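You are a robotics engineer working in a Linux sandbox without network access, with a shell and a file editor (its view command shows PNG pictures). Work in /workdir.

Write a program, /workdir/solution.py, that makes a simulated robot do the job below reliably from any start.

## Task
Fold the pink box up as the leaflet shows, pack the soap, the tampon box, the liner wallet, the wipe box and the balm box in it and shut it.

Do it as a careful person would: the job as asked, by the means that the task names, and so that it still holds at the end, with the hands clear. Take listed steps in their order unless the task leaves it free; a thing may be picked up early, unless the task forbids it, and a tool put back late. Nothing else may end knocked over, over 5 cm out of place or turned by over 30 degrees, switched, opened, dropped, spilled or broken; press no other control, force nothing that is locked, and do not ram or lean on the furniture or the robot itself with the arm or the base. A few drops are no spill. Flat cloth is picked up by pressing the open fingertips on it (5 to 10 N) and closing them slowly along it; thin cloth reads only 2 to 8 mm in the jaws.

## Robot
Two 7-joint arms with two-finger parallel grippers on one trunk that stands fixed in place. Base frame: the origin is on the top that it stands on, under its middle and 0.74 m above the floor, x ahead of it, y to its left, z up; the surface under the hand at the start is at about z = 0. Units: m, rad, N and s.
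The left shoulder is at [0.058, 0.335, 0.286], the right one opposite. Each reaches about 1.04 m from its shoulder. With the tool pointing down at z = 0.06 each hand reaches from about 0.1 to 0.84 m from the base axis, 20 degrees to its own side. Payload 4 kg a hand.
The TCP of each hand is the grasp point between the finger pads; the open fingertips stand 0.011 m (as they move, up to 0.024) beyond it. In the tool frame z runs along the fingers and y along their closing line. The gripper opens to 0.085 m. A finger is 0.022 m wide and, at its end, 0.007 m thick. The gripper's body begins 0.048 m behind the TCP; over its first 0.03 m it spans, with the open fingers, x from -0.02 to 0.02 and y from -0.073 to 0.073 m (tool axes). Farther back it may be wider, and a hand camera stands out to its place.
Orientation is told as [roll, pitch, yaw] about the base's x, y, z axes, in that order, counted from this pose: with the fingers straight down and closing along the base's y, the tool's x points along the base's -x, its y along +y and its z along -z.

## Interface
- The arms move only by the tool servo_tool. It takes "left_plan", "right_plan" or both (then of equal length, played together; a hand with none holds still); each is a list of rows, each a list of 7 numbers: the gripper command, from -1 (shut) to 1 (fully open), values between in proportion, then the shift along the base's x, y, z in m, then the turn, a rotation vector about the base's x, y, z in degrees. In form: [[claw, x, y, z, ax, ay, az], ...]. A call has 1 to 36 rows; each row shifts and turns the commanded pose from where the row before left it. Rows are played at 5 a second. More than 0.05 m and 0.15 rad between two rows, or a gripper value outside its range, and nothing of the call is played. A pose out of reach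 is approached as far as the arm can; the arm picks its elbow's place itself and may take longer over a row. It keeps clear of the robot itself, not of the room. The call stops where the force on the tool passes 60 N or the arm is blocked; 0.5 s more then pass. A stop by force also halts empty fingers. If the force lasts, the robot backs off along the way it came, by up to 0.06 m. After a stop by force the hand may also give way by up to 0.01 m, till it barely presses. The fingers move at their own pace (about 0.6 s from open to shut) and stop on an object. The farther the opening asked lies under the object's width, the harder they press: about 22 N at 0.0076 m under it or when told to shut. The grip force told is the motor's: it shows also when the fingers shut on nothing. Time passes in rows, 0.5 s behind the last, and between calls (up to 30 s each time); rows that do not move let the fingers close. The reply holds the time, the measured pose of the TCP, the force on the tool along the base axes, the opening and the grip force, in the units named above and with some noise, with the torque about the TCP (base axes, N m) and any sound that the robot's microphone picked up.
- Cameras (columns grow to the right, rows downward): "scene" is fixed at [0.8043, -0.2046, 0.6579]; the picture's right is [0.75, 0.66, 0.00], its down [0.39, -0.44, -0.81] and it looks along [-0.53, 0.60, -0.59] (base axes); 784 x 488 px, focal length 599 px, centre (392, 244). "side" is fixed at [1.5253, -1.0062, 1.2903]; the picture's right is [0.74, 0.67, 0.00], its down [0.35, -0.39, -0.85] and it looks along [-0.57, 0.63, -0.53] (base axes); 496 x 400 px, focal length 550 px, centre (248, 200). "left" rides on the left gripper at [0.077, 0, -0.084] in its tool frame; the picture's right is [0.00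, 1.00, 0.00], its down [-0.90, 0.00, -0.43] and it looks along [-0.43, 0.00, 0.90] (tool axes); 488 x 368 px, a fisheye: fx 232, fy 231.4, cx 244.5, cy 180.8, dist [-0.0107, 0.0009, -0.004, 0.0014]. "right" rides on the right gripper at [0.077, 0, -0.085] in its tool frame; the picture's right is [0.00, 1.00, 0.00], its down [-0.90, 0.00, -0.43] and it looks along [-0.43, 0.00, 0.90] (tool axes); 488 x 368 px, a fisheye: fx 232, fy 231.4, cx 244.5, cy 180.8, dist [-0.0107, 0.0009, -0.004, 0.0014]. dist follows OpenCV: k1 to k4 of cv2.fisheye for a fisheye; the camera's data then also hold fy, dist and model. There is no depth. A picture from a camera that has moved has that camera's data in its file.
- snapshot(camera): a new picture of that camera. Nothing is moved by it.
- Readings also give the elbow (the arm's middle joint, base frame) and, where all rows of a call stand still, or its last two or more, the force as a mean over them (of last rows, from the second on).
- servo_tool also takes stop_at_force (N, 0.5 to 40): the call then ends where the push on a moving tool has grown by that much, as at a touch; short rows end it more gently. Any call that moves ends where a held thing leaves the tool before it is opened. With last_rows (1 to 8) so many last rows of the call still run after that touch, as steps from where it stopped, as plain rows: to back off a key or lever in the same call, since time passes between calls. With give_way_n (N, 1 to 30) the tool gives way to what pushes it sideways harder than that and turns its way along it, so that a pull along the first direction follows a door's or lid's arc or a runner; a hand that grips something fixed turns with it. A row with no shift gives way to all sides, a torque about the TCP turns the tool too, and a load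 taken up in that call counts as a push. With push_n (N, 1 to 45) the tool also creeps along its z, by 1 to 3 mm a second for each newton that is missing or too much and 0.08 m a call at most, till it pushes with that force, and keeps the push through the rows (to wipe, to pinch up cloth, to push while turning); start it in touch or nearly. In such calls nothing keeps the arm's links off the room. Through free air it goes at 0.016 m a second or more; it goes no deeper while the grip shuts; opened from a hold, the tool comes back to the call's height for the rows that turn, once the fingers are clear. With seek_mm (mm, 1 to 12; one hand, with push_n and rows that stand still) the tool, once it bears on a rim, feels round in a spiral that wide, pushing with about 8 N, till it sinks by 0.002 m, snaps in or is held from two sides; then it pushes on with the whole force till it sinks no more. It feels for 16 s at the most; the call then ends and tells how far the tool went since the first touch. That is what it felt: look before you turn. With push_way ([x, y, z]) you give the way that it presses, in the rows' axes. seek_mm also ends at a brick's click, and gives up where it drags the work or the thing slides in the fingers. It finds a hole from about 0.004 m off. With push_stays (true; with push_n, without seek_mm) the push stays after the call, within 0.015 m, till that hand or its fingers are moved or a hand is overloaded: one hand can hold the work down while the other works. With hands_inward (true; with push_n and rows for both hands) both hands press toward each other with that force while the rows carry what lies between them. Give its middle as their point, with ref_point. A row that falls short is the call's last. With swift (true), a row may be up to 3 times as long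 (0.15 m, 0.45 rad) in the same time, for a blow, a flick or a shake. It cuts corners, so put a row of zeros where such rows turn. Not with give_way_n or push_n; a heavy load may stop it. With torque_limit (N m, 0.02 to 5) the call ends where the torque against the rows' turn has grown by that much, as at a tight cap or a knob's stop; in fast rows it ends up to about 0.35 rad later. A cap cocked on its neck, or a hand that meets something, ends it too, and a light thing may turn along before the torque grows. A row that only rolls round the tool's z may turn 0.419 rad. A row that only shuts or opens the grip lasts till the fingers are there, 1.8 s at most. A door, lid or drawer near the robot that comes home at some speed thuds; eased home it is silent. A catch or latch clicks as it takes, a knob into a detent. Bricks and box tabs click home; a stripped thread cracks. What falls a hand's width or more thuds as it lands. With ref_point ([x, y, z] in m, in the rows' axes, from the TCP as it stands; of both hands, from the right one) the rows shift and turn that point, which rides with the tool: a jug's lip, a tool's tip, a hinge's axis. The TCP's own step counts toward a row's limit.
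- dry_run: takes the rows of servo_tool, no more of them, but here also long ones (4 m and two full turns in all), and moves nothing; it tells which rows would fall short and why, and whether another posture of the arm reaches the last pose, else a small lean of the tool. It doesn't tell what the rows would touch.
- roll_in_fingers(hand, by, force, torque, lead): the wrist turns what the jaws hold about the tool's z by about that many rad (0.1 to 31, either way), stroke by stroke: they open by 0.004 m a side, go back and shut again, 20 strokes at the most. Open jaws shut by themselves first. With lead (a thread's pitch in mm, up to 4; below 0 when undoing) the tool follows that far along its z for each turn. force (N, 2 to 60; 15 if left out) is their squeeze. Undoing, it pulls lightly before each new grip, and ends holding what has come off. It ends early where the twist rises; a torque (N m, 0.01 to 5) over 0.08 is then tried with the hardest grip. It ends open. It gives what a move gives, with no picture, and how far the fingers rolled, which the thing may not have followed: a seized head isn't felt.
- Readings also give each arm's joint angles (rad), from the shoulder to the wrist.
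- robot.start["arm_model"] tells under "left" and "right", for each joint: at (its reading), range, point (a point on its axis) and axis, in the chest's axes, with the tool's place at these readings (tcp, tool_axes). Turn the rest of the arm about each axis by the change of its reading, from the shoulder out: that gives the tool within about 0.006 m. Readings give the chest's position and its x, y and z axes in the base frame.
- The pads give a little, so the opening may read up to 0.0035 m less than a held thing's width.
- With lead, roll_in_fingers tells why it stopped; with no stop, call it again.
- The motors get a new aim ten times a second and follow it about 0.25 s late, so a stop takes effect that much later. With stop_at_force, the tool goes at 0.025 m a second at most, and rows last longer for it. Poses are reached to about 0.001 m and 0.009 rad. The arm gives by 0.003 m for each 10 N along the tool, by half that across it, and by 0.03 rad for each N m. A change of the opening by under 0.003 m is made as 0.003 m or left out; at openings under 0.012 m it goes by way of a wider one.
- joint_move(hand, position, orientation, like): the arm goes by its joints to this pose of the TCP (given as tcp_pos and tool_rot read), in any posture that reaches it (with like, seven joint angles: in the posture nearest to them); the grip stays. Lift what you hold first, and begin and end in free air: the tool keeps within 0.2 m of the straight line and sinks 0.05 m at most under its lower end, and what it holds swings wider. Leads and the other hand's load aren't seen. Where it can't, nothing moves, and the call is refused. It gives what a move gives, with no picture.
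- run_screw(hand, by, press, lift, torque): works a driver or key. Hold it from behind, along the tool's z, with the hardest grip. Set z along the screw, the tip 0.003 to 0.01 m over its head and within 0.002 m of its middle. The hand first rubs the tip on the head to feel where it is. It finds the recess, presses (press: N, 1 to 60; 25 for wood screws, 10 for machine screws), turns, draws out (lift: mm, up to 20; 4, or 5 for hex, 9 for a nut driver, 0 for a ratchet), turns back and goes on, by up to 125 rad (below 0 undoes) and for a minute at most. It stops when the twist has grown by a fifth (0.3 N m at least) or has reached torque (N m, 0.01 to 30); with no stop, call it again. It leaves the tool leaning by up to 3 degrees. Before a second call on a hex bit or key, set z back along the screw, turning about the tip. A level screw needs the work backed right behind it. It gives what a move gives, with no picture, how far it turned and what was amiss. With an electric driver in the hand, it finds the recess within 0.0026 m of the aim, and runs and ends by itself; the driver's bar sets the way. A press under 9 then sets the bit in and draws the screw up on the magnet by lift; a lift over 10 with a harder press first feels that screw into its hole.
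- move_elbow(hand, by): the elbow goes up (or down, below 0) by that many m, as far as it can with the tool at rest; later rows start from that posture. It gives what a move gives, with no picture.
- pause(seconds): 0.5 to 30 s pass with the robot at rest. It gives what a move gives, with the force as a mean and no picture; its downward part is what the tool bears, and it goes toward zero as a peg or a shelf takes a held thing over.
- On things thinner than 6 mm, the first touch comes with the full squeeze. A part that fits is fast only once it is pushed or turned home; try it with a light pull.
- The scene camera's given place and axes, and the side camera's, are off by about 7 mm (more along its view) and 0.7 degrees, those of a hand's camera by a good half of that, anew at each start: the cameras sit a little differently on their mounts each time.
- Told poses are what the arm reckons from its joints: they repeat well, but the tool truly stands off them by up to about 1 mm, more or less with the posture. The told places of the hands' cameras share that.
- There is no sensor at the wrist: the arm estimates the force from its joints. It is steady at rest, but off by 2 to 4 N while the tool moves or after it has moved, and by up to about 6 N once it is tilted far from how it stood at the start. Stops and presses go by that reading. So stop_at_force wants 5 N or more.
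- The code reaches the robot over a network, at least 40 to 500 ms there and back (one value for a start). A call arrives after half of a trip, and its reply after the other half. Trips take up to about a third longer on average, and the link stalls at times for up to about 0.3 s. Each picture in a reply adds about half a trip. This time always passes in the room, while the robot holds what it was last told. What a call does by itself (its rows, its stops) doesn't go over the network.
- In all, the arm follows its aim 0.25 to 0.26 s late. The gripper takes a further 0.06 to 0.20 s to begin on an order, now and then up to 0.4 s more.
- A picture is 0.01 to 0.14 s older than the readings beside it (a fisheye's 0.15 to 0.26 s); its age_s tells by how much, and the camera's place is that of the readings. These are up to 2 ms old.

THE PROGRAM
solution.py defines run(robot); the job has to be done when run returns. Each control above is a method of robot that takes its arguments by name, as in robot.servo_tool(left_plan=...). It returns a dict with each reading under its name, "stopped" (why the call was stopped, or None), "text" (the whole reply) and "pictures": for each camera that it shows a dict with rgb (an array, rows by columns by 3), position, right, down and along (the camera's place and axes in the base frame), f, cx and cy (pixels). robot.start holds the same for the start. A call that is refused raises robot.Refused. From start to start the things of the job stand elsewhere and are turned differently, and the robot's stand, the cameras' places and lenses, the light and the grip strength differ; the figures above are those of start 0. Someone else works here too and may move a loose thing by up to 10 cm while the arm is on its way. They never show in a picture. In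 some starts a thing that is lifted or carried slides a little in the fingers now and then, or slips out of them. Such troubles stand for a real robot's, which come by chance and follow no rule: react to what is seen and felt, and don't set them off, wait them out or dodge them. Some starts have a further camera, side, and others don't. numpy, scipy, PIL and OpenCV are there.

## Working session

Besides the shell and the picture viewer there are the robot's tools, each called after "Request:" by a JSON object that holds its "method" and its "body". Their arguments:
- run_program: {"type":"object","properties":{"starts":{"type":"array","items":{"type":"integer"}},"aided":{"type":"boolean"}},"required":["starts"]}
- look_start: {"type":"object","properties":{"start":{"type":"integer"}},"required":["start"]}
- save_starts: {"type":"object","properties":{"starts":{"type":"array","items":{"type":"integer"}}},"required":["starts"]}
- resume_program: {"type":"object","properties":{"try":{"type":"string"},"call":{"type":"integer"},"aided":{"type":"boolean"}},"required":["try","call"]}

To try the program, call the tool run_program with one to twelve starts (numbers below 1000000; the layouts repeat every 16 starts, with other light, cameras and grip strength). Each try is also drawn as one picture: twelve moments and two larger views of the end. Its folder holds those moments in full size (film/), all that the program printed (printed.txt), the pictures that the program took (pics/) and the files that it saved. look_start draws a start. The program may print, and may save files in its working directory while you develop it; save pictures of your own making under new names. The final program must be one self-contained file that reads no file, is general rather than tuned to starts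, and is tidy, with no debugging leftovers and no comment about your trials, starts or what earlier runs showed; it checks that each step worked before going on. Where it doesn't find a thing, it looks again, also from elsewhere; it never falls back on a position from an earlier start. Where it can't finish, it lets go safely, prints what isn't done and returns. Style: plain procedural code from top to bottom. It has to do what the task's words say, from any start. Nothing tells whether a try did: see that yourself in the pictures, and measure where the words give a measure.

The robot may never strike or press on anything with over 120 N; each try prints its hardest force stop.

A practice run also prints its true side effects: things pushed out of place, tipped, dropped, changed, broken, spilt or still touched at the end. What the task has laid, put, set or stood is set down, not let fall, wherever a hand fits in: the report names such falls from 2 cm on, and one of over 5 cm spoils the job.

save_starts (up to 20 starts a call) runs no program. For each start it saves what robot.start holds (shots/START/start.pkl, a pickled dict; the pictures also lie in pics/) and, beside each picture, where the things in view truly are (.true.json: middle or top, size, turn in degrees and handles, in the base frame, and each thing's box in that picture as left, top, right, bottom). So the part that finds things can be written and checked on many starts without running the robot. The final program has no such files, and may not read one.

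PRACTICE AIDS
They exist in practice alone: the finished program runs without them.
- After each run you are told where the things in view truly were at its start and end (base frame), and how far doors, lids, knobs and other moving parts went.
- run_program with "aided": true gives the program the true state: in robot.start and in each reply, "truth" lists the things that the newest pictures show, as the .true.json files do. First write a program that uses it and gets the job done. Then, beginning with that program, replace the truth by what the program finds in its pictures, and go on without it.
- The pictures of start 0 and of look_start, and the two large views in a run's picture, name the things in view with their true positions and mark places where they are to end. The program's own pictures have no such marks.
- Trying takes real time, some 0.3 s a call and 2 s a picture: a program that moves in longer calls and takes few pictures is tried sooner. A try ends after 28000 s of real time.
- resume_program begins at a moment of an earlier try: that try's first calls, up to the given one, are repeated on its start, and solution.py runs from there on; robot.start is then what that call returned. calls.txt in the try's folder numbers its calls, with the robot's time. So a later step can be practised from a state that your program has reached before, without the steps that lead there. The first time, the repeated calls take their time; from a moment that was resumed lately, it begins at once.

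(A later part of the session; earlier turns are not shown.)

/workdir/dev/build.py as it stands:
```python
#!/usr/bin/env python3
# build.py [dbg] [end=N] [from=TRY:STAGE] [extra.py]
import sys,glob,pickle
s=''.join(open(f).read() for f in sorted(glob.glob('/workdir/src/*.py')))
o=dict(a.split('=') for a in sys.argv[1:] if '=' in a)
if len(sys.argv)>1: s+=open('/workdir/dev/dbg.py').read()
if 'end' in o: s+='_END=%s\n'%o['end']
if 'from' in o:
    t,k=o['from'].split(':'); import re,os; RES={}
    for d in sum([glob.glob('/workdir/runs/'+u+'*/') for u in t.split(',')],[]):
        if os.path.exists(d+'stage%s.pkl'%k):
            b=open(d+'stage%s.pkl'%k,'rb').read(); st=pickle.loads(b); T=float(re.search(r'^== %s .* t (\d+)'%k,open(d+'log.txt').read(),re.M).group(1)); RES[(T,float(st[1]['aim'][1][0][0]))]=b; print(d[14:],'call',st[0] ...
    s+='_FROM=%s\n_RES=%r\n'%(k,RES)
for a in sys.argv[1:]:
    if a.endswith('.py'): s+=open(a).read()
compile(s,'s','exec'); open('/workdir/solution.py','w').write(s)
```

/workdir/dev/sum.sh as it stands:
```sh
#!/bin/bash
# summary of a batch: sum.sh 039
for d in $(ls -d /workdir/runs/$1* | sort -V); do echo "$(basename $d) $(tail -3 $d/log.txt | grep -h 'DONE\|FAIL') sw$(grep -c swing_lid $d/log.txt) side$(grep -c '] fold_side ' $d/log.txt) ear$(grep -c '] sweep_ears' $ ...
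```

Request:
{"method": "run_program", "body": {"starts": [606,607,608,614,111,210,101,1011,616,617,618,620], "aided": true}}

```text
start 606: the program ran to its end; ended at 203 s after 71 calls; force stops 0; side effects: none; picture: runs/050_start606/film.png
truly, at the start (base frame, m): pink box middle [0.294, 0.231, 0.002], turned -88.0 degrees; soap middle [0.322, 0.003, 0.011], turned 6.0 degrees; pink box inside top [0.296, 0.231, 0.003], turned -88.0 degrees; tampon box middle [0.239, -0.088, 0.013], turned 135.0 degrees; liner wallet middle [0.399, -0.097, 0.009], turned -55.0 degrees; wipe box middle [0.218, 0.465, 0.01], turned -112.0 degrees; balm box middle [0.38, 0.6, 0.011], turned 104.0 degrees; pink box right back ear middle [0.395, 0.1, 0.002], turned to 0.0 degrees (shut 90.0, open 0.0); pink box right side middle [0.299, 0.097, 0.002], turned to 0.0 degrees (shut 90.0, open 0.0); pink box left back ear middle [0.386, 0.368, 0.002], turned to 0.0 degrees (shut 90.0, open 0.0); pink box left lid wing middle [0.481, 0.361, 0.002], turned to 0.0 degrees (shut 90.0, open 0.0); pink box right lid wing middle [0.489, 0.113, 0.002], turned to 0.0 degrees (shut 90.0, open 0.0); pink box left side middle [0.29, 0.365, 0.002], turned to 0.0 degrees (shut 90.0, open 0.0); pink box right front ear middle [0.2, 0.093, 0.002], turned to -0.0 degrees (shut 90.0, open 0.0); pink box back wall middle [0.391, 0.234, 0.002], turned to -0.0 degrees (shut 90.0, open 0.0); pink box lid middle [0.482, 0.237, 0.002], turned to -0.0 degrees (shut 90.0, open 0.0)
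truly, at the end (base frame, m): pink box middle [0.386, 0.001, 0.002], turned 90.0 degrees; soap middle [0.315, -0.251, 0.011], turned -90.0 degrees; pink box inside top [0.384, 0.001, 0.003], turned 90.0 degrees; tampon box middle [0.411, -0.25, 0.013], turned 0.0 degrees; liner wallet middle [0.365, -0.327, 0.009], turned -90.0 degrees; wipe box middle [0.218, 0.465, 0.01], turned -112.0 degrees; balm box middle [0.38, 0.6, 0.011], turned 104.0 degrees; pink box left side middle [0.386, -0.112, 0.024], turned to 85.5 degrees (shut 90.0, open 0.0); pink box right side middle [0.385, 0.114, 0.024], turned to 86.8 degrees (shut 90.0, open 0.0); pink box back wall middle [0.289, 0.001, 0.002], turned to 0.0 degrees (shut 90.0, open 0.0); pink box front wall middle [0.482, 0.002, 0.002], turned to 0.1 degrees (shut 90.0, open 0.0); pink box left back ear middle [0.29, -0.114, 0.024], turned to -4.1 degrees (shut 90.0, open 0.0); pink box left front ear middle [0.485, -0.112, 0.024], turned to -1.3 degrees (shut 90.0, open 0.0); pink box wall top middle [0.508, 0.002, 0.002], turned to 0.0 degrees (shut 90.0, open 0.0); pink box right back ear middle [0.29, 0.118, 0.024], turned to -9.0 degrees (shut 90.0, open 0.0); pink box right front ear middle [0.484, 0.119, 0.024], turned to -8.5 degrees (shut 90.0, open 0.0)
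truly, parts that move: pink box right back ear turns from 90 (shut) to 0 (open) degrees: 0 at the start, -22.1 to 0 on the way, -9 at the end; pink box right side turns from 90 (shut) to 0 (open) degrees: 0 at the start, 0 to 145.4 on the way, 86.8 at the end; pink box left back ear turns from 90 (shut) to 0 (open) degrees: 0 at the start, -16.3 to 0.1 on the way, -4.1 at the end; pink box left lid wing turns from 90 (shut) to 0 (open) degrees: 0 at the start, 0 to 0 on the way, 0 at the end; pink box right lid wing turns from 90 (shut) to 0 (open) degrees: 0 at the start, 0 to 0 on the way, 0 at the end; pink box left side turns from 90 (shut) to 0 (open) degrees: 0 at the start, 0 to 143.2 on the way, 85.5 at the end; pink box right front ear turns from 90 (shut) to 0 (open) degrees: -0 at the start, -21.7 to -0 on the way, -8.5 at the end; pink box back wall turns from 90 (shut) to 0 (open) degrees: -0 at the start, -0.2 to 0.1 on the way, 0 at the end
Stopped: dev end.
Not done: folding the ears, folding the front wall, folding the back wall and the flap, folding the wings, packing the things, shutting the lid.

start 607: the program ran to its end; ended at 151 s after 59 calls; force stops 1, the hardest at 60 N; side effects: none; picture: runs/050_start607/film.png
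truly, at the start (base frame, m): pink box middle [0.293, 0.225, 0.002], turned 95.0 degrees; soap middle [0.403, -0.108, 0.011], turned -95.0 degrees; pink box inside top [0.291, 0.225, 0.003], turned 95.0 degrees; tampon box middle [0.32, -0.004, 0.013], turned 1.0 degrees; liner wallet middle [0.163, -0.01, 0.009], turned 66.0 degrees; wipe box middle [0.343, 0.512, 0.01], turned 56.0 degrees; balm box middle [0.211, 0.488, 0.011], turned 133.0 degrees; pink box left front ear middle [0.403, 0.099, 0.002], turned to -0.0 degrees (shut 90.0, open 0.0); pink box left side middle [0.304, 0.091, 0.002], turned to 0.0 degrees (shut 90.0, open 0.0); pink box left back ear middle [0.208, 0.083, 0.002], turned to 0.0 degrees (shut 90.0, open 0.0); pink box front wall middle [0.389, 0.233, 0.002], turned to -0.0 degrees (shut 90.0, open 0.0); pink box wall top middle [0.415, 0.235, 0.002], turned to -0.0 degrees (shut 90.0, open 0.0); pink box inner wall middle [0.44, 0.237, 0.002], turned to 0.0 degrees (shut 90.0, open 0.0); pink box back wall middle [0.196, 0.217, 0.002], turned to -0.0 degrees (shut 90.0, open 0.0); pink box right front ear middle [0.381, 0.367, 0.002], turned to -0.0 degrees (shut 90.0, open 0.0); pink box left lid wing middle [0.113, 0.085, 0.002], turned to 0.0 degrees (shut 90.0, open 0.0)
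truly, at the end (base frame, m): pink box middle [0.388, -0.009, 0.002], turned 91.0 degrees; soap middle [0.365, -0.326, 0.011], turned -90.0 degrees; pink box inside top [0.386, -0.009, 0.003], turned 91.0 degrees; tampon box middle [0.315, -0.253, 0.013], turned 0.0 degrees; liner wallet middle [0.41, -0.251, 0.009], turned -90.0 degrees; wipe box middle [0.343, 0.512, 0.01], turned 56.0 degrees; balm box middle [0.211, 0.488, 0.011], turned 133.0 degrees; pink box left side middle [0.39, -0.122, 0.024], turned to 86.0 degrees (shut 90.0, open 0.0); pink box right side middle [0.386, 0.104, 0.024], turned to 85.6 degrees (shut 90.0, open 0.0); pink box back wall middle [0.291, -0.011, 0.002], turned to 0.0 degrees (shut 90.0, open 0.0); pink box front wall middle [0.484, -0.007, 0.002], turned to 0.0 degrees (shut 90.0, open 0.0); pink box left back ear middle [0.294, -0.126, 0.024], turned to -6.3 degrees (shut 90.0, open 0.0); pink box left front ear middle [0.489, -0.123, 0.024], turned to -6.0 degrees (shut 90.0, open 0.0); pink box wall top middle [0.51, -0.007, 0.002], turned to -0.0 degrees (shut 90.0, open 0.0); pink box right back ear middle [0.29, 0.105, 0.024], turned to -4.7 degrees (shut 90.0, open 0.0); pink box right front ear middle [0.485, 0.108, 0.024], turned to -4.3 degrees (shut 90.0, open 0.0)
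truly, parts that move: pink box left front ear turns from 90 (shut) to 0 (open) degrees: -0 at the start, -18.3 to -0 on the way, -6 at the end; pink box left side turns from 90 (shut) to 0 (open) degrees: 0 at the start, 0 to 144.1 on the way, 86 at the end; pink box left back ear turns from 90 (shut) to 0 (open) degrees: 0 at the start, -18.6 to 0 on the way, -6.3 at the end; pink box front wall turns from 90 (shut) to 0 (open) degrees: -0 at the start, -0 to -0 on the way, 0 at the end; pink box wall top turns from 90 (shut) to 0 (open) degrees: -0 at the start, -0 to -0 on the way, -0 at the end; pink box inner wall turns from 90 (shut) to 0 (open) degrees: 0 at the start, 0 to 0 on the way, -0 at the end; pink box back wall turns from 90 (shut) to 0 (open) degrees: -0 at the start, -0 to 0.2 on the way, 0 at the end; pink box right front ear turns from 90 (shut) to 0 (open) degrees: -0 at the start, -16.4 to -0 on the way, -4.3 at the end
Stopped: dev end.
Not done: folding the ears, folding the front wall, folding the back wall and the flap, folding the wings, packing the things, shutting the lid.

start 608: the program ran to its end; ended at 172 s after 55 calls; force stops 0; side effects: none; picture: runs/050_start608/film.png
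truly, at the start (base frame, m): pink box middle [0.3, 0.323, 0.002], turned 97.0 degrees; soap middle [0.37, 0.085, 0.011], turned 54.0 degrees; pink box inside top [0.298, 0.323, 0.003], turned 97.0 degrees; tampon box middle [0.174, 0.107, 0.013], turned 171.0 degrees; liner wallet middle [0.279, 0.048, 0.009], turned -72.0 degrees; wipe box middle [0.314, 0.568, 0.01], turned -108.0 degrees; balm box middle [0.22, 0.529, 0.011], turned 44.0 degrees; pink box left side middle [0.316, 0.19, 0.002], turned to 0.0 degrees (shut 90.0, open 0.0); pink box left front ear middle [0.415, 0.203, 0.002], turned to -0.0 degrees (shut 90.0, open 0.0); pink box left back ear middle [0.221, 0.179, 0.002], turned to 0.0 degrees (shut 90.0, open 0.0); pink box right front ear middle [0.381, 0.469, 0.002], turned to -0.0 degrees (shut 90.0, open 0.0); pink box right side middle [0.283, 0.457, 0.002], turned to 0.0 degrees (shut 90.0, open 0.0); pink box front wall middle [0.396, 0.336, 0.002], turned to -0.0 degrees (shut 90.0, open 0.0); pink box wall top middle [0.421, 0.339, 0.002], turned to -0.0 degrees (shut 90.0, open 0.0); pink box inner wall middle [0.447, 0.342, 0.002], turned to -0.0 degrees (shut 90.0, open 0.0); pink box right back ear middle [0.188, 0.444, 0.002], turned to 0.0 degrees (shut 90.0, open 0.0)
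truly, at the end (base frame, m): pink box middle [0.384, 0.0, 0.002], turned 90.0 degrees; soap middle [0.41, -0.251, 0.011], turned -90.0 degrees; pink box inside top [0.383, 0.0, 0.003], turned 90.0 degrees; tampon box middle [0.315, -0.252, 0.013], turned 0.0 degrees; liner wallet middle [0.365, -0.328, 0.009], turned -90.0 degrees; wipe box middle [0.314, 0.568, 0.01], turned -108.0 degrees; balm box middle [0.22, 0.529, 0.011], turned 44.0 degrees; pink box left side middle [0.385, -0.113, 0.024], turned to 86.2 degrees (shut 90.0, open 0.0); pink box right side middle [0.384, 0.113, 0.024], turned to 85.5 degrees (shut 90.0, open 0.0); pink box back wall middle [0.288, -0.001, 0.002], turned to -0.0 degrees (shut 90.0, open 0.0); pink box front wall middle [0.481, 0.001, 0.002], turned to -0.0 degrees (shut 90.0, open 0.0); pink box left back ear middle [0.289, -0.117, 0.024], turned to -6.9 degrees (shut 90.0, open 0.0); pink box left front ear middle [0.484, -0.116, 0.024], turned to -6.7 degrees (shut 90.0, open 0.0); pink box wall top middle [0.507, 0.001, 0.002], turned to -0.0 degrees (shut 90.0, open 0.0); pink box right back ear middle [0.287, 0.115, 0.024], turned to -4.0 degrees (shut 90.0, open 0.0); pink box right front ear middle [0.483, 0.114, 0.024], turned to 0.3 degrees (shut 90.0, open 0.0)
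truly, parts that move: pink box left side turns from 90 (shut) to 0 (open) degrees: 0 at the start, 0 to 144.3 on the way, 86.2 at the end; pink box left front ear turns from 90 (shut) to 0 (open) degrees: -0 at the start, -19 to -0 on the way, -6.7 at the end; pink box left back ear turns from 90 (shut) to 0 (open) degrees: 0 at the start, -19.4 to 0 on the way, -6.9 at the end; pink box right front ear turns from 90 (shut) to 0 (open) degrees: -0 at the start, -14.9 to 0.3 on the way, 0.3 at the end; pink box right side turns from 90 (shut) to 0 (open) degrees: 0 at the start, 0 to 143.1 on the way, 85.5 at the end; pink box front wall turns from 90 (shut) to 0 (open) degrees: -0 at the start, -0 to -0 on the way, -0 at the end; pink box wall top turns from 90 (shut) to 0 (open) degrees: -0 at the start, -0 to -0 on the way, -0 at the end; pink box inner wall turns from 90 (shut) to 0 (open) degrees: -0 at the start, -0 to -0 on the way, -0 at the end
Stopped: dev end.
Not done: folding the ears, folding the front wall, folding the back wall and the flap, folding the wings, packing the things, shutting the lid.

start 614: the program ran to its end; ended at 155 s after 57 calls; force stops 0; side effects: none; picture: runs/050_start614/film.png
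truly, at the start (base frame, m): pink box middle [0.312, 0.349, 0.002], turned 113.0 degrees; soap middle [0.108, 0.013, 0.011], turned 23.0 degrees; pink box inside top [0.311, 0.348, 0.003], turned 113.0 degrees; tampon box middle [0.345, 0.034, 0.013], turned 49.0 degrees; liner wallet middle [0.449, 0.038, 0.009], turned -91.0 degrees; wipe box middle [0.447, 0.605, 0.01], turned 63.0 degrees; balm box middle [0.346, 0.611, 0.011], turned -103.0 degrees; pink box right front ear middle [0.352, 0.511, 0.002], turned to -0.0 degrees (shut 90.0, open 0.0); pink box inner wall middle [0.449, 0.406, 0.002], turned to 0.0 degrees (shut 90.0, open 0.0); pink box wall top middle [0.426, 0.396, 0.002], turned to -0.0 degrees (shut 90.0, open 0.0); pink box front wall middle [0.402, 0.386, 0.002], turned to -0.0 degrees (shut 90.0, open 0.0); pink box right side middle [0.261, 0.473, 0.002], turned to 0.0 degrees (shut 90.0, open 0.0); pink box left back ear middle [0.275, 0.188, 0.002], turned to 0.0 degrees (shut 90.0, open 0.0); pink box left side middle [0.364, 0.225, 0.002], turned to 0.0 degrees (shut 90.0, open 0.0); pink box left lid wing middle [0.184, 0.161, 0.002], turned to 0.0 degrees (shut 90.0, open 0.0); pink box left front ear middle [0.456, 0.264, 0.002], turned to -0.0 degrees (shut 90.0, open 0.0)
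truly, at the end (base frame, m): pink box middle [0.386, -0.002, 0.002], turned 90.0 degrees; soap middle [0.365, -0.325, 0.011], turned -90.0 degrees; pink box inside top [0.384, -0.002, 0.003], turned 90.0 degrees; tampon box middle [0.409, -0.251, 0.013], turned 0.0 degrees; liner wallet middle [0.314, -0.251, 0.009], turned -90.0 degrees; wipe box middle [0.447, 0.605, 0.01], turned 63.0 degrees; balm box middle [0.346, 0.611, 0.011], turned -103.0 degrees; pink box left side middle [0.386, -0.116, 0.024], turned to 85.4 degrees (shut 90.0, open 0.0); pink box right side middle [0.386, 0.111, 0.024], turned to 85.1 degrees (shut 90.0, open 0.0); pink box back wall middle [0.289, -0.002, 0.002], turned to 0.0 degrees (shut 90.0, open 0.0); pink box front wall middle [0.483, -0.002, 0.002], turned to 0.0 degrees (shut 90.0, open 0.0); pink box left back ear middle [0.29, -0.116, 0.024], turned to 0.1 degrees (shut 90.0, open 0.0); pink box left front ear middle [0.485, -0.115, 0.024], turned to -0.1 degrees (shut 90.0, open 0.0); pink box wall top middle [0.509, -0.002, 0.002], turned to -0.0 degrees (shut 90.0, open 0.0); pink box right back ear middle [0.29, 0.111, 0.024], turned to -0.0 degrees (shut 90.0, open 0.0); pink box right front ear middle [0.485, 0.111, 0.024], turned to -0.1 degrees (shut 90.0, open 0.0)
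truly, parts that move: pink box right front ear turns from 90 (shut) to 0 (open) degrees: -0 at the start, -13.8 to -0 on the way, -0.1 at the end; pink box inner wall turns from 90 (shut) to 0 (open) degrees: 0 at the start, 0 to 0 on the way, -0 at the end; pink box wall top turns from 90 (shut) to 0 (open) degrees: -0 at the start, -0 to -0 on the way, -0 at the end; pink box front wall turns from 90 (shut) to 0 (open) degrees: -0 at the start, -0 to -0 on the way, 0 at the end; pink box right side turns from 90 (shut) to 0 (open) degrees: 0 at the start, 0 to 142.5 on the way, 85.1 at the end; pink box left back ear turns from 90 (shut) to 0 (open) degrees: 0 at the start, -14.8 to 0.1 on the way, 0.1 at the end; pink box left side turns from 90 (shut) to 0 (open) degrees: 0 at the start, 0 to 142.9 on the way, 85.4 at the end; pink box left lid wing turns from 90 (shut) to 0 (open) degrees: 0 at the start, 0 to 0 on the way, -0 at the end
Stopped: dev end.
Not done: folding the ears, folding the front wall, folding the back wall and the flap, folding the wings, packing the things, shutting the lid.

start 111: the program ran to its end; ended at 146 s after 61 calls; force stops 0; side effects: none; picture: runs/050_start111/film.png
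truly, at the start (base frame, m): pink box middle [0.293, 0.225, 0.002], turned 95.0 degrees; soap middle [0.403, -0.108, 0.011], turned -95.0 degrees; pink box inside top [0.291, 0.225, 0.003], turned 95.0 degrees; tampon box middle [0.32, -0.004, 0.013], turned 1.0 degrees; liner wallet middle [0.163, -0.01, 0.009], turned 66.0 degrees; wipe box middle [0.343, 0.512, 0.01], turned 56.0 degrees; balm box middle [0.211, 0.488, 0.011], turned 133.0 degrees; pink box left front ear middle [0.403, 0.099, 0.002], turned to -0.0 degrees (shut 90.0, open 0.0); pink box left side middle [0.304, 0.091, 0.002], turned to 0.0 degrees (shut 90.0, open 0.0); pink box left back ear middle [0.208, 0.083, 0.002], turned to 0.0 degrees (shut 90.0, open 0.0); pink box front wall middle [0.389, 0.233, 0.002], turned to -0.0 degrees (shut 90.0, open 0.0); pink box wall top middle [0.415, 0.235, 0.002], turned to -0.0 degrees (shut 90.0, open 0.0); pink box inner wall middle [0.44, 0.237, 0.002], turned to 0.0 degrees (shut 90.0, open 0.0); pink box back wall middle [0.196, 0.217, 0.002], turned to -0.0 degrees (shut 90.0, open 0.0); pink box left lid wing middle [0.113, 0.085, 0.002], turned to 0.0 degrees (shut 90.0, open 0.0); pink box right front ear middle [0.381, 0.367, 0.002], turned to -0.0 degrees (shut 90.0, open 0.0)
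truly, at the end (base frame, m): pink box middle [0.387, -0.001, 0.002], turned 90.0 degrees; soap middle [0.365, -0.324, 0.011], turned -90.0 degrees; pink box inside top [0.385, -0.001, 0.003], turned 90.0 degrees; tampon box middle [0.315, -0.249, 0.013], turned 0.0 degrees; liner wallet middle [0.41, -0.252, 0.009], turned -90.0 degrees; wipe box middle [0.343, 0.512, 0.01], turned 56.0 degrees; balm box middle [0.211, 0.488, 0.011], turned 133.0 degrees; pink box left side middle [0.387, -0.114, 0.024], turned to 85.7 degrees (shut 90.0, open 0.0); pink box right side middle [0.386, 0.112, 0.024], turned to 85.6 degrees (shut 90.0, open 0.0); pink box front wall middle [0.483, -0.001, 0.002], turned to 0.0 degrees (shut 90.0, open 0.0); pink box back wall middle [0.29, -0.001, 0.002], turned to -0.0 degrees (shut 90.0, open 0.0); pink box left back ear middle [0.291, -0.117, 0.024], turned to -5.0 degrees (shut 90.0, open 0.0); pink box left front ear middle [0.486, -0.116, 0.024], turned to -4.7 degrees (shut 90.0, open 0.0); pink box wall top middle [0.509, 0.0, 0.002], turned to 0.0 degrees (shut 90.0, open 0.0); pink box right back ear middle [0.29, 0.114, 0.024], turned to -4.8 degrees (shut 90.0, open 0.0); pink box right front ear middle [0.485, 0.115, 0.024], turned to -4.5 degrees (shut 90.0, open 0.0)
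truly, parts that move: pink box left front ear turns from 90 (shut) to 0 (open) degrees: -0 at the start, -16.9 to -0 on the way, -4.7 at the end; pink box left side turns from 90 (shut) to 0 (open) degrees: 0 at the start, 0 to 143.5 on the way, 85.7 at the end; pink box left back ear turns from 90 (shut) to 0 (open) degrees: 0 at the start, -17.3 to 0 on the way, -5 at the end; pink box front wall turns from 90 (shut) to 0 (open) degrees: -0 at the start, -0 to 0.1 on the way, 0 at the end; pink box wall top turns from 90 (shut) to 0 (open) degrees: -0 at the start, -0 to -0 on the way, 0 at the end; pink box inner wall turns from 90 (shut) to 0 (open) degrees: 0 at the start, 0 to 0 on the way, 0 at the end; pink box back wall turns from 90 (shut) to 0 (open) degrees: -0 at the start, -0 to 0.1 on the way, -0 at the end; pink box left lid wing turns from 90 (shut) to 0 (open) degrees: 0 at the start, 0 to 0 on the way, 0 at the end
Stopped: dev end.
Not done: folding the ears, folding the front wall, folding the back wall and the flap, folding the wings, packing the things, shutting the lid.

start 210: the program ran to its end; ended at 150 s after 54 calls; force stops 0; side effects: none; picture: runs/050_start210/film.png
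truly, at the start (base frame, m): pink box middle [0.376, 0.301, 0.002], turned 91.0 degrees; soap middle [0.434, 0.073, 0.011], turned 146.0 degrees; pink box inside top [0.374, 0.301, 0.003], turned 91.0 degrees; tampon box middle [0.238, 0.025, 0.013], turned -13.0 degrees; liner wallet middle [0.432, -0.129, 0.009], turned 150.0 degrees; wipe box middle [0.382, 0.518, 0.01], turned -49.0 degrees; balm box middle [0.259, 0.562, 0.011], turned 162.0 degrees; pink box left side middle [0.379, 0.166, 0.002], turned to 0.0 degrees (shut 90.0, open 0.0); pink box left back ear middle [0.283, 0.165, 0.002], turned to 0.0 degrees (shut 90.0, open 0.0); pink box left front ear middle [0.478, 0.169, 0.002], turned to -0.0 degrees (shut 90.0, open 0.0); pink box right front ear middle [0.472, 0.437, 0.002], turned to -0.0 degrees (shut 90.0, open 0.0); pink box right side middle [0.373, 0.435, 0.002], turned to 0.0 degrees (shut 90.0, open 0.0); pink box left lid wing middle [0.188, 0.173, 0.002], turned to 0.0 degrees (shut 90.0, open 0.0); pink box back wall middle [0.279, 0.299, 0.002], turned to -0.0 degrees (shut 90.0, open 0.0); pink box front wall middle [0.473, 0.303, 0.002], turned to -0.0 degrees (shut 90.0, open 0.0); pink box right back ear middle [0.277, 0.432, 0.002], turned to 0.0 degrees (shut 90.0, open 0.0)
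truly, at the end (base frame, m): pink box middle [0.385, 0.0, 0.002], turned 90.0 degrees; soap middle [0.315, -0.252, 0.011], turned 90.0 degrees; pink box inside top [0.383, 0.0, 0.003], turned 90.0 degrees; tampon box middle [0.41, -0.251, 0.013], turned 180.0 degrees; liner wallet middle [0.365, -0.327, 0.009], turned 90.0 degrees; wipe box middle [0.382, 0.518, 0.01], turned -49.0 degrees; balm box middle [0.259, 0.562, 0.011], turned 162.0 degrees; pink box left side middle [0.385, -0.114, 0.024], turned to 85.6 degrees (shut 90.0, open 0.0); pink box right side middle [0.385, 0.113, 0.024], turned to 85.7 degrees (shut 90.0, open 0.0); pink box back wall middle [0.288, 0.0, 0.002], turned to -0.0 degrees (shut 90.0, open 0.0); pink box front wall middle [0.481, -0.001, 0.002], turned to 0.0 degrees (shut 90.0, open 0.0); pink box left back ear middle [0.288, -0.116, 0.024], turned to -4.7 degrees (shut 90.0, open 0.0); pink box left front ear middle [0.484, -0.116, 0.024], turned to -4.3 degrees (shut 90.0, open 0.0); pink box wall top middle [0.507, -0.001, 0.002], turned to -0.0 degrees (shut 90.0, open 0.0); pink box right back ear middle [0.289, 0.115, 0.024], turned to -5.2 degrees (shut 90.0, open 0.0); pink box right front ear middle [0.484, 0.115, 0.024], turned to -4.8 degrees (shut 90.0, open 0.0)
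truly, parts that move: pink box left side turns from 90 (shut) to 0 (open) degrees: 0 at the start, 0 to 143.3 on the way, 85.6 at the end; pink box left back ear turns from 90 (shut) to 0 (open) degrees: 0 at the start, -16.8 to 0 on the way, -4.7 at the end; pink box left front ear turns from 90 (shut) to 0 (open) degrees: -0 at the start, -16.4 to -0 on the way, -4.3 at the end; pink box right front ear turns from 90 (shut) to 0 (open) degrees: -0 at the start, -16.8 to -0 on the way, -4.8 at the end; pink box right side turns from 90 (shut) to 0 (open) degrees: 0 at the start, 0 to 143.5 on the way, 85.7 at the end; pink box left lid wing turns from 90 (shut) to 0 (open) degrees: 0 at the start, 0 to 0 on the way, 0 at the end; pink box back wall turns from 90 (shut) to 0 (open) degrees: -0 at the start, -0 to 0.3 on the way, -0 at the end; pink box front wall turns from 90 (shut) to 0 (open) degrees: -0 at the start, -0 to -0 on the way, 0 at the end
Stopped: dev end.
Not done: folding the ears, folding the front wall, folding the back wall and the flap, folding the wings, packing the things, shutting the lid.

start 101: the program ran to its end; ended at 172 s after 61 calls; force stops 0; side effects: none; picture: runs/050_start101/film.png
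truly, at the start (base frame, m): pink box middle [0.318, 0.282, 0.002], turned 63.0 degrees; soap middle [0.229, -0.133, 0.011], turned -156.0 degrees; pink box inside top [0.317, 0.283, 0.003], turned 63.0 degrees; tampon box middle [0.428, -0.027, 0.013], turned -32.0 degrees; liner wallet middle [0.271, -0.018, 0.009], turned -164.0 degrees; wipe box middle [0.46, 0.575, 0.01], turned -140.0 degrees; balm box middle [0.365, 0.564, 0.011], turned 37.0 degrees; pink box left front ear middle [0.346, 0.117, 0.002], turned to -0.0 degrees (shut 90.0, open 0.0); pink box right side middle [0.38, 0.401, 0.002], turned to 0.0 degrees (shut 90.0, open 0.0); pink box right front ear middle [0.468, 0.356, 0.002], turned to -0.0 degrees (shut 90.0, open 0.0); pink box left side middle [0.257, 0.163, 0.002], turned to 0.0 degrees (shut 90.0, open 0.0); pink box right back ear middle [0.294, 0.445, 0.002], turned to 0.0 degrees (shut 90.0, open 0.0); pink box inner wall middle [0.45, 0.214, 0.002], turned to 0.0 degrees (shut 90.0, open 0.0); pink box wall top middle [0.428, 0.226, 0.002], turned to -0.0 degrees (shut 90.0, open 0.0); pink box front wall middle [0.405, 0.238, 0.002], turned to -0.0 degrees (shut 90.0, open 0.0); pink box right lid wing middle [0.205, 0.48, 0.002], turned to 0.0 degrees (shut 90.0, open 0.0)
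truly, at the end (base frame, m): pink box middle [0.386, -0.001, 0.002], turned 90.0 degrees; soap middle [0.365, -0.326, 0.011], turned 90.0 degrees; pink box inside top [0.384, -0.001, 0.003], turned 90.0 degrees; tampon box middle [0.41, -0.249, 0.013], turned 180.0 degrees; liner wallet middle [0.316, -0.251, 0.009], turned 90.0 degrees; wipe box middle [0.46, 0.575, 0.01], turned -140.0 degrees; balm box middle [0.365, 0.564, 0.011], turned 37.0 degrees; pink box left side middle [0.387, -0.115, 0.024], turned to 86.0 degrees (shut 90.0, open 0.0); pink box right side middle [0.385, 0.112, 0.024], turned to 85.6 degrees (shut 90.0, open 0.0); pink box back wall middle [0.289, -0.002, 0.002], turned to -0.0 degrees (shut 90.0, open 0.0); pink box front wall middle [0.483, -0.001, 0.002], turned to 0.0 degrees (shut 90.0, open 0.0); pink box left back ear middle [0.291, -0.118, 0.024], turned to -6.1 degrees (shut 90.0, open 0.0); pink box left front ear middle [0.486, -0.117, 0.024], turned to -5.8 degrees (shut 90.0, open 0.0); pink box wall top middle [0.509, -0.001, 0.002], turned to -0.0 degrees (shut 90.0, open 0.0); pink box right back ear middle [0.289, 0.113, 0.024], turned to -4.7 degrees (shut 90.0, open 0.0); pink box right front ear middle [0.485, 0.115, 0.024], turned to -4.4 degrees (shut 90.0, open 0.0)
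truly, parts that move: pink box left front ear turns from 90 (shut) to 0 (open) degrees: -0 at the start, -18.1 to -0 on the way, -5.8 at the end; pink box right side turns from 90 (shut) to 0 (open) degrees: 0 at the start, 0 to 143.4 on the way, 85.6 at the end; pink box right front ear turns from 90 (shut) to 0 (open) degrees: -0 at the start, -16.6 to 0.1 on the way, -4.4 at the end; pink box left side turns from 90 (shut) to 0 (open) degrees: 0 at the start, 0 to 144 on the way, 86 at the end; pink box right back ear turns from 90 (shut) to 0 (open) degrees: 0 at the start, -17 to 0.3 on the way, -4.7 at the end; pink box inner wall turns from 90 (shut) to 0 (open) degrees: 0 at the start, 0 to 0 on the way, -0 at the end; pink box wall top turns from 90 (shut) to 0 (open) degrees: -0 at the start, -0 to -0 on the way, -0 at the end; pink box front wall turns from 90 (shut) to 0 (open) degrees: -0 at the start, -0 to -0 on the way, 0 at the end
Stopped: dev end.
Not done: folding the ears, folding the front wall, folding the back wall and the flap, folding the wings, packing the things, shutting the lid.

start 1011: the program ran to its end; ended at 161 s after 61 calls; force stops 0; side effects: none; picture: runs/050_start1011/film.png
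truly, at the start (base frame, m): pink box middle [0.398, 0.241, 0.002], turned 77.0 degrees; soap middle [0.132, 0.073, 0.011], turned 62.0 degrees; pink box inside top [0.397, 0.242, 0.003], turned 77.0 degrees; tampon box middle [0.23, -0.052, 0.013], turned -77.0 degrees; liner wallet middle [0.352, 0.028, 0.009], turned -122.0 degrees; wipe box middle [0.354, 0.472, 0.01], turned -126.0 degrees; balm box middle [0.443, 0.509, 0.011], turned -116.0 degrees; pink box left side middle [0.368, 0.11, 0.002], turned to 0.0 degrees (shut 90.0, open 0.0); pink box left front ear middle [0.465, 0.089, 0.002], turned to -0.0 degrees (shut 90.0, open 0.0); pink box left back ear middle [0.275, 0.132, 0.002], turned to 0.0 degrees (shut 90.0, open 0.0); pink box front wall middle [0.493, 0.22, 0.002], turned to -0.0 degrees (shut 90.0, open 0.0); pink box left lid wing middle [0.184, 0.163, 0.002], turned to 0.0 degrees (shut 90.0, open 0.0); pink box wall top middle [0.518, 0.214, 0.002], turned to -0.0 degrees (shut 90.0, open 0.0); pink box right side middle [0.428, 0.372, 0.002], turned to 0.0 degrees (shut 90.0, open 0.0); pink box inner wall middle [0.543, 0.208, 0.002], turned to -0.0 degrees (shut 90.0, open 0.0); pink box back wall middle [0.304, 0.263, 0.002], turned to -0.0 degrees (shut 90.0, open 0.0)
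truly, at the end (base frame, m): pink box middle [0.386, 0.0, 0.002], turned 90.0 degrees; soap middle [0.315, -0.251, 0.011], turned -90.0 degrees; pink box inside top [0.384, 0.0, 0.003], turned 90.0 degrees; tampon box middle [0.365, -0.326, 0.013], turned 180.0 degrees; liner wallet middle [0.411, -0.251, 0.009], turned 90.0 degrees; wipe box middle [0.354, 0.472, 0.01], turned -126.0 degrees; balm box middle [0.443, 0.509, 0.011], turned -116.0 degrees; pink box left side middle [0.386, -0.113, 0.024], turned to 85.8 degrees (shut 90.0, open 0.0); pink box right side middle [0.386, 0.113, 0.024], turned to 85.8 degrees (shut 90.0, open 0.0); pink box back wall middle [0.289, 0.0, 0.002], turned to -0.0 degrees (shut 90.0, open 0.0); pink box front wall middle [0.483, 0.0, 0.002], turned to 0.0 degrees (shut 90.0, open 0.0); pink box left back ear middle [0.29, -0.115, 0.024], turned to -5.6 degrees (shut 90.0, open 0.0); pink box left front ear middle [0.485, -0.116, 0.024], turned to -5.2 degrees (shut 90.0, open 0.0); pink box wall top middle [0.508, 0.0, 0.002], turned to -0.0 degrees (shut 90.0, open 0.0); pink box right back ear middle [0.29, 0.116, 0.024], turned to -5.5 degrees (shut 90.0, open 0.0); pink box right front ear middle [0.485, 0.116, 0.024], turned to -5.2 degrees (shut 90.0, open 0.0)
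truly, parts that move: pink box left side turns from 90 (shut) to 0 (open) degrees: 0 at the start, 0 to 143.7 on the way, 85.8 at the end; pink box left front ear turns from 90 (shut) to 0 (open) degrees: -0 at the start, -17.3 to -0 on the way, -5.2 at the end; pink box left back ear turns from 90 (shut) to 0 (open) degrees: 0 at the start, -17.7 to 0 on the way, -5.6 at the end; pink box front wall turns from 90 (shut) to 0 (open) degrees: -0 at the start, -0 to -0 on the way, 0 at the end; pink box left lid wing turns from 90 (shut) to 0 (open) degrees: 0 at the start, 0 to 0.1 on the way, 0.1 at the end; pink box wall top turns from 90 (shut) to 0 (open) degrees: -0 at the start, -0 to -0 on the way, -0 at the end; pink box right side turns from 90 (shut) to 0 (open) degrees: 0 at the start, 0 to 143.7 on the way, 85.8 at the end; pink box inner wall turns from 90 (shut) to 0 (open) degrees: -0 at the start, -0 to -0 on the way, -0 at the end
Stopped: dev end.
Not done: folding the ears, folding the front wall, folding the back wall and the flap, folding the wings, packing the things, shutting the lid.

start 616: the program ran to its end; ended at 160 s after 58 calls; force stops 0; side effects: none; picture: runs/050_start616/film.png
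truly, at the start (base frame, m): pink box middle [0.306, 0.277, 0.002], turned 78.0 degrees; soap middle [0.212, -0.056, 0.011], turned 76.0 degrees; pink box inside top [0.304, 0.278, 0.003], turned 78.0 degrees; tampon box middle [0.393, 0.052, 0.013], turned -156.0 degrees; liner wallet middle [0.391, -0.059, 0.009], turned 68.0 degrees; wipe box middle [0.387, 0.478, 0.01], turned 179.0 degrees; balm box middle [0.204, 0.571, 0.011], turned 82.0 degrees; pink box right front ear middle [0.432, 0.387, 0.002], turned to -0.0 degrees (shut 90.0, open 0.0); pink box right side middle [0.335, 0.408, 0.002], turned to 0.0 degrees (shut 90.0, open 0.0); pink box left front ear middle [0.374, 0.125, 0.002], turned to -0.0 degrees (shut 90.0, open 0.0); pink box left side middle [0.277, 0.146, 0.002], turned to 0.0 degrees (shut 90.0, open 0.0); pink box right back ear middle [0.241, 0.429, 0.002], turned to 0.0 degrees (shut 90.0, open 0.0); pink box front wall middle [0.401, 0.257, 0.002], turned to -0.0 degrees (shut 90.0, open 0.0); pink box wall top middle [0.426, 0.251, 0.002], turned to -0.0 degrees (shut 90.0, open 0.0); pink box inner wall middle [0.451, 0.246, 0.002], turned to 0.0 degrees (shut 90.0, open 0.0); pink box left back ear middle [0.183, 0.167, 0.002], turned to 0.0 degrees (shut 90.0, open 0.0)
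truly, at the end (base frame, m): pink box middle [0.386, 0.0, 0.002], turned 90.0 degrees; soap middle [0.41, -0.252, 0.011], turned -90.0 degrees; pink box inside top [0.384, 0.0, 0.003], turned 90.0 degrees; tampon box middle [0.316, -0.25, 0.013], turned 180.0 degrees; liner wallet middle [0.365, -0.326, 0.009], turned 90.0 degrees; wipe box middle [0.387, 0.478, 0.01], turned 179.0 degrees; balm box middle [0.204, 0.571, 0.011], turned 82.0 degrees; pink box left side middle [0.386, -0.114, 0.024], turned to 85.2 degrees (shut 90.0, open 0.0); pink box right side middle [0.385, 0.113, 0.024], turned to 86.0 degrees (shut 90.0, open 0.0); pink box front wall middle [0.483, 0.0, 0.002], turned to 0.0 degrees (shut 90.0, open 0.0); pink box back wall middle [0.289, -0.001, 0.002], turned to -0.0 degrees (shut 90.0, open 0.0); pink box left back ear middle [0.29, -0.114, 0.024], turned to 0.3 degrees (shut 90.0, open 0.0); pink box left front ear middle [0.486, -0.113, 0.024], turned to 0.2 degrees (shut 90.0, open 0.0); pink box wall top middle [0.508, 0.0, 0.002], turned to -0.0 degrees (shut 90.0, open 0.0); pink box right back ear middle [0.289, 0.115, 0.024], turned to -6.0 degrees (shut 90.0, open 0.0); pink box right front ear middle [0.484, 0.116, 0.024], turned to -5.7 degrees (shut 90.0, open 0.0)
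truly, parts that move: pink box right front ear turns from 90 (shut) to 0 (open) degrees: -0 at the start, -18 to -0 on the way, -5.7 at the end; pink box right side turns from 90 (shut) to 0 (open) degrees: 0 at the start, 0 to 143.9 on the way, 86 at the end; pink box left front ear turns from 90 (shut) to 0 (open) degrees: -0 at the start, -14.1 to 0.2 on the way, 0.2 at the end; pink box left side turns from 90 (shut) to 0 (open) degrees: 0 at the start, 0 to 142.7 on the way, 85.2 at the end; pink box right back ear turns from 90 (shut) to 0 (open) degrees: 0 at the start, -18.4 to 0.5 on the way, -6 at the end; pink box front wall turns from 90 (shut) to 0 (open) degrees: -0 at the start, -0 to -0 on the way, 0 at the end; pink box wall top turns from 90 (shut) to 0 (open) degrees: -0 at the start, -0 to -0 on the way, -0 at the end; pink box inner wall turns from 90 (shut) to 0 (open) degrees: 0 at the start, 0 to 0 on the way, -0 at the end
Stopped: dev end.
Not done: folding the ears, folding the front wall, folding the back wall and the flap, folding the wings, packing the things, shutting the lid.

start 617: the program ran to its end; ended at 142 s after 54 calls; force stops 0; side effects: none; picture: runs/050_start617/film.png
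truly, at the start (base frame, m): pink box middle [0.316, 0.311, 0.002], turned 90.0 degrees; soap middle [0.42, 0.067, 0.011], turned -83.0 degrees; pink box inside top [0.315, 0.311, 0.003], turned 90.0 degrees; tampon box middle [0.315, -0.046, 0.013], turned -27.0 degrees; liner wallet middle [0.254, -0.179, 0.009], turned -20.0 degrees; wipe box middle [0.26, 0.591, 0.01], turned -78.0 degrees; balm box middle [0.429, 0.555, 0.011], turned 118.0 degrees; pink box right front ear middle [0.416, 0.444, 0.002], turned to -0.0 degrees (shut 90.0, open 0.0); pink box right side middle [0.317, 0.445, 0.002], turned to 0.0 degrees (shut 90.0, open 0.0); pink box wall top middle [0.439, 0.31, 0.002], turned to -0.0 degrees (shut 90.0, open 0.0); pink box front wall middle [0.413, 0.31, 0.002], turned to -0.0 degrees (shut 90.0, open 0.0); pink box inner wall middle [0.464, 0.31, 0.002], turned to 0.0 degrees (shut 90.0, open 0.0); pink box left front ear middle [0.415, 0.176, 0.002], turned to -0.0 degrees (shut 90.0, open 0.0); pink box left side middle [0.315, 0.177, 0.002], turned to 0.0 degrees (shut 90.0, open 0.0); pink box right back ear middle [0.221, 0.445, 0.002], turned to 0.0 degrees (shut 90.0, open 0.0); pink box left back ear middle [0.219, 0.177, 0.002], turned to 0.0 degrees (shut 90.0, open 0.0)
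truly, at the end (base frame, m): pink box middle [0.388, -0.002, 0.002], turned 90.0 degrees; soap middle [0.316, -0.251, 0.011], turned -90.0 degrees; pink box inside top [0.386, -0.002, 0.003], turned 90.0 degrees; tampon box middle [0.41, -0.253, 0.013], turned 180.0 degrees; liner wallet middle [0.365, -0.326, 0.009], turned -90.0 degrees; wipe box middle [0.26, 0.591, 0.01], turned -78.0 degrees; balm box middle [0.429, 0.555, 0.011], turned 118.0 degrees; pink box left side middle [0.388, -0.115, 0.024], turned to 86.1 degrees (shut 90.0, open 0.0); pink box right side middle [0.387, 0.112, 0.024], turned to 85.1 degrees (shut 90.0, open 0.0); pink box front wall middle [0.484, -0.001, 0.002], turned to -0.0 degrees (shut 90.0, open 0.0); pink box back wall middle [0.291, -0.002, 0.002], turned to 0.0 degrees (shut 90.0, open 0.0); pink box left back ear middle [0.292, -0.118, 0.024], turned to -6.8 degrees (shut 90.0, open 0.0); pink box left front ear middle [0.487, -0.118, 0.024], turned to -6.5 degrees (shut 90.0, open 0.0); pink box wall top middle [0.51, -0.001, 0.002], turned to 0.0 degrees (shut 90.0, open 0.0); pink box right back ear middle [0.291, 0.111, 0.024], turned to 0.1 degrees (shut 90.0, open 0.0); pink box right front ear middle [0.487, 0.112, 0.024], turned to -0.0 degrees (shut 90.0, open 0.0)
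truly, parts that move: pink box right front ear turns from 90 (shut) to 0 (open) degrees: -0 at the start, -13.5 to 0.1 on the way, -0 at the end; pink box right side turns from 90 (shut) to 0 (open) degrees: 0 at the start, 0 to 142.4 on the way, 85.1 at the end; pink box wall top turns from 90 (shut) to 0 (open) degrees: -0 at the start, -0 to -0 on the way, 0 at the end; pink box front wall turns from 90 (shut) to 0 (open) degrees: -0 at the start, -0 to 0.1 on the way, -0 at the end; pink box inner wall turns from 90 (shut) to 0 (open) degrees: 0 at the start, 0 to 0 on the way, 0 at the end; pink box left front ear turns from 90 (shut) to 0 (open) degrees: -0 at the start, -18.5 to -0 on the way, -6.5 at the end; pink box left side turns from 90 (shut) to 0 (open) degrees: 0 at the start, 0 to 144.1 on the way, 86.1 at the end; pink box right back ear turns from 90 (shut) to 0 (open) degrees: 0 at the start, -13.8 to 0.1 on the way, 0.1 at the end
Stopped: dev end.
Not done: folding the ears, folding the front wall, folding the back wall and the flap, folding the wings, packing the things, shutting the lid.

start 618: the program ran to its end; ended at 162 s after 56 calls; force stops 0; side effects: none; picture: runs/050_start618/film.png
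truly, at the start (base frame, m): pink box middle [0.279, 0.144, 0.002], turned 93.0 degrees; soap middle [0.301, -0.105, 0.011], turned -23.0 degrees; pink box inside top [0.277, 0.144, 0.003], turned 93.0 degrees; tampon box middle [0.396, -0.187, 0.013], turned 35.0 degrees; liner wallet middle [0.187, -0.209, 0.009], turned 124.0 degrees; wipe box middle [0.153, 0.363, 0.01], turned 73.0 degrees; balm box middle [0.303, 0.392, 0.011], turned 139.0 degrees; pink box left front ear middle [0.386, 0.016, 0.002], turned to -0.0 degrees (shut 90.0, open 0.0); pink box right front ear middle [0.37, 0.284, 0.002], turned to -0.0 degrees (shut 90.0, open 0.0); pink box left side middle [0.287, 0.01, 0.002], turned to 0.0 degrees (shut 90.0, open 0.0); pink box inner wall middle [0.427, 0.153, 0.002], turned to 0.0 degrees (shut 90.0, open 0.0); pink box wall top middle [0.401, 0.151, 0.002], turned to -0.0 degrees (shut 90.0, open 0.0); pink box front wall middle [0.375, 0.15, 0.002], turned to -0.0 degrees (shut 90.0, open 0.0); pink box right side middle [0.271, 0.278, 0.002], turned to 0.0 degrees (shut 90.0, open 0.0); pink box left back ear middle [0.191, 0.005, 0.002], turned to 0.0 degrees (shut 90.0, open 0.0); pink box back wall middle [0.182, 0.139, 0.002], turned to -0.0 degrees (shut 90.0, open 0.0)
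truly, at the end (base frame, m): pink box middle [0.388, -0.005, 0.002], turned 90.0 degrees; soap middle [0.315, -0.251, 0.011], turned -90.0 degrees; pink box inside top [0.386, -0.005, 0.003], turned 90.0 degrees; tampon box middle [0.41, -0.25, 0.013], turned 0.0 degrees; liner wallet middle [0.365, -0.325, 0.009], turned 90.0 degrees; wipe box middle [0.153, 0.363, 0.01], turned 73.0 degrees; balm box middle [0.303, 0.392, 0.011], turned 139.0 degrees; pink box left side middle [0.388, -0.119, 0.024], turned to 85.4 degrees (shut 90.0, open 0.0); pink box right side middle [0.388, 0.108, 0.024], turned to 85.3 degrees (shut 90.0, open 0.0); pink box front wall middle [0.485, -0.005, 0.002], turned to 0.0 degrees (shut 90.0, open 0.0); pink box back wall middle [0.291, -0.006, 0.002], turned to -0.0 degrees (shut 90.0, open 0.0); pink box left back ear middle [0.292, -0.119, 0.024], turned to -0.1 degrees (shut 90.0, open 0.0); pink box left front ear middle [0.487, -0.119, 0.024], turned to -0.1 degrees (shut 90.0, open 0.0); pink box wall top middle [0.51, -0.005, 0.002], turned to -0.0 degrees (shut 90.0, open 0.0); pink box right back ear middle [0.291, 0.108, 0.024], turned to -0.2 degrees (shut 90.0, open 0.0); pink box right front ear middle [0.487, 0.108, 0.024], turned to -0.1 degrees (shut 90.0, open 0.0)
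truly, parts that move: pink box left front ear turns from 90 (shut) to 0 (open) degrees: -0 at the start, -14.5 to -0 on the way, -0.1 at the end; pink box right front ear turns from 90 (shut) to 0 (open) degrees: -0 at the start, -14.3 to -0 on the way, -0.1 at the end; pink box left side turns from 90 (shut) to 0 (open) degrees: 0 at the start, 0 to 142.9 on the way, 85.4 at the end; pink box inner wall turns from 90 (shut) to 0 (open) degrees: 0 at the start, 0 to 0 on the way, -0 at the end; pink box wall top turns from 90 (shut) to 0 (open) degrees: -0 at the start, -0 to -0 on the way, -0 at the end; pink box front wall turns from 90 (shut) to 0 (open) degrees: -0 at the start, -0 to -0 on the way, 0 at the end; pink box right side turns from 90 (shut) to 0 (open) degrees: 0 at the start, 0 to 142.8 on the way, 85.3 at the end; pink box left back ear turns from 90 (shut) to 0 (open) degrees: 0 at the start, -14.8 to 0 on the way, -0.1 at the end
Stopped: dev end.
Not done: folding the ears, folding the front wall, folding the back wall and the flap, folding the wings, packing the things, shutting the lid.

start 620: the program ran to its end; ended at 143 s after 54 calls; force stops 0; side effects: none; picture: runs/050_start620/film.png
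truly, at the start (base frame, m): pink box middle [0.316, 0.271, 0.002], turned 96.0 degrees; soap middle [0.404, -0.011, 0.011], turned -25.0 degrees; pink box inside top [0.314, 0.271, 0.003], turned 96.0 degrees; tampon box middle [0.284, -0.009, 0.013], turned -76.0 degrees; liner wallet middle [0.263, -0.187, 0.009], turned -40.0 degrees; wipe box middle [0.194, 0.551, 0.01], turned 27.0 degrees; balm box middle [0.312, 0.659, 0.011], turned -89.0 degrees; pink box left side middle [0.33, 0.138, 0.002], turned to 0.0 degrees (shut 90.0, open 0.0); pink box left front ear middle [0.428, 0.148, 0.002], turned to -0.0 degrees (shut 90.0, open 0.0); box folding leaflet middle [-0.044, 0.673, 0.133], turned 78.0 degrees; pink box left back ear middle [0.234, 0.128, 0.002], turned to 0.0 degrees (shut 90.0, open 0.0); pink box front wall middle [0.412, 0.281, 0.002], turned to -0.0 degrees (shut 90.0, open 0.0); pink box wall top middle [0.438, 0.284, 0.002], turned to -0.0 degrees (shut 90.0, open 0.0); pink box left lid wing middle [0.139, 0.128, 0.002], turned to 0.0 degrees (shut 90.0, open 0.0); pink box inner wall middle [0.463, 0.287, 0.002], turned to -0.0 degrees (shut 90.0, open 0.0); pink box back wall middle [0.219, 0.261, 0.002], turned to -0.0 degrees (shut 90.0, open 0.0)
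truly, at the end (base frame, m): pink box middle [0.387, -0.005, 0.002], turned 90.0 degrees; soap middle [0.411, -0.251, 0.011], turned -90.0 degrees; pink box inside top [0.386, -0.005, 0.003], turned 90.0 degrees; tampon box middle [0.316, -0.252, 0.013], turned -180.0 degrees; liner wallet middle [0.366, -0.325, 0.009], turned -90.0 degrees; wipe box middle [0.194, 0.551, 0.01], turned 27.0 degrees; balm box middle [0.312, 0.659, 0.011], turned -89.0 degrees; pink box left side middle [0.388, -0.119, 0.024], turned to 85.6 degrees (shut 90.0, open 0.0); pink box right side middle [0.387, 0.108, 0.024], turned to 86.1 degrees (shut 90.0, open 0.0); pink box front wall middle [0.484, -0.005, 0.002], turned to -0.0 degrees (shut 90.0, open 0.0); pink box back wall middle [0.291, -0.006, 0.002], turned to 0.0 degrees (shut 90.0, open 0.0); pink box left back ear middle [0.292, -0.121, 0.024], turned to -5.0 degrees (shut 90.0, open 0.0); pink box left front ear middle [0.487, -0.12, 0.024], turned to -4.5 degrees (shut 90.0, open 0.0); pink box wall top middle [0.51, -0.005, 0.002], turned to -0.0 degrees (shut 90.0, open 0.0); pink box right back ear middle [0.291, 0.11, 0.024], turned to -6.9 degrees (shut 90.0, open 0.0); pink box right front ear middle [0.486, 0.111, 0.024], turned to -6.4 degrees (shut 90.0, open 0.0)
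truly, parts that move: pink box left side turns from 90 (shut) to 0 (open) degrees: 0 at the start, 0 to 143.5 on the way, 85.6 at the end; pink box left front ear turns from 90 (shut) to 0 (open) degrees: -0 at the start, -16.7 to -0 on the way, -4.5 at the end; pink box left back ear turns from 90 (shut) to 0 (open) degrees: 0 at the start, -17.1 to 0 on the way, -5 at the end; pink box front wall turns from 90 (shut) to 0 (open) degrees: -0 at the start, -0 to 0.1 on the way, -0 at the end; pink box wall top turns from 90 (shut) to 0 (open) degrees: -0 at the start, -0 to -0 on the way, -0 at the end; pink box left lid wing turns from 90 (shut) to 0 (open) degrees: 0 at the start, 0 to 0 on the way, 0 at the end; pink box inner wall turns from 90 (shut) to 0 (open) degrees: -0 at the start, -0 to -0 on the way, -0 at the end; pink box back wall turns from 90 (shut) to 0 (open) degrees: -0 at the start, -0 to 0.1 on the way, 0 at the end
Stopped: dev end.
Not done: folding the ears, folding the front wall, folding the back wall and the flap, folding the wings, packing the things, shutting the lid.
```

```bash
cd /workdir && dev/sum.sh 050 | sed "s/FAIL RuntimeError('dev end') sw0//; s/ear0.*clk0//" | cut -c1-140; grep -h "  see True.*S~" runs/050*/log.txt | grep -o "S~-\?[0-9]*" | sed 's/S~//' | sort -n | head -12 | tr '\n' ' '; python3 dev/build.py && awk 'length>100' solution.py | wc -l; grep -c "_log\|truth\|open(" solution.py
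```

```text
050_start101  sw0 side2  
050_start111  sw0 side2  
050_start210  sw0 side2  
050_start606  sw0 side2    row 1 (right hand): left;[37|80] carry;
050_start607  sw0 side3    row 6 (right hand): force;[47|102] fold_side;
050_start608  sw0 side2  
050_start614  sw0 side2  
050_start616  sw0 side2  
050_start617  sw0 side2  
050_start618  sw0 side2  
050_start620  sw0 side2  
050_start1011  sw0 side2  
2 21 59 62 62 62 63 63 63 63 64 64 0
0
```

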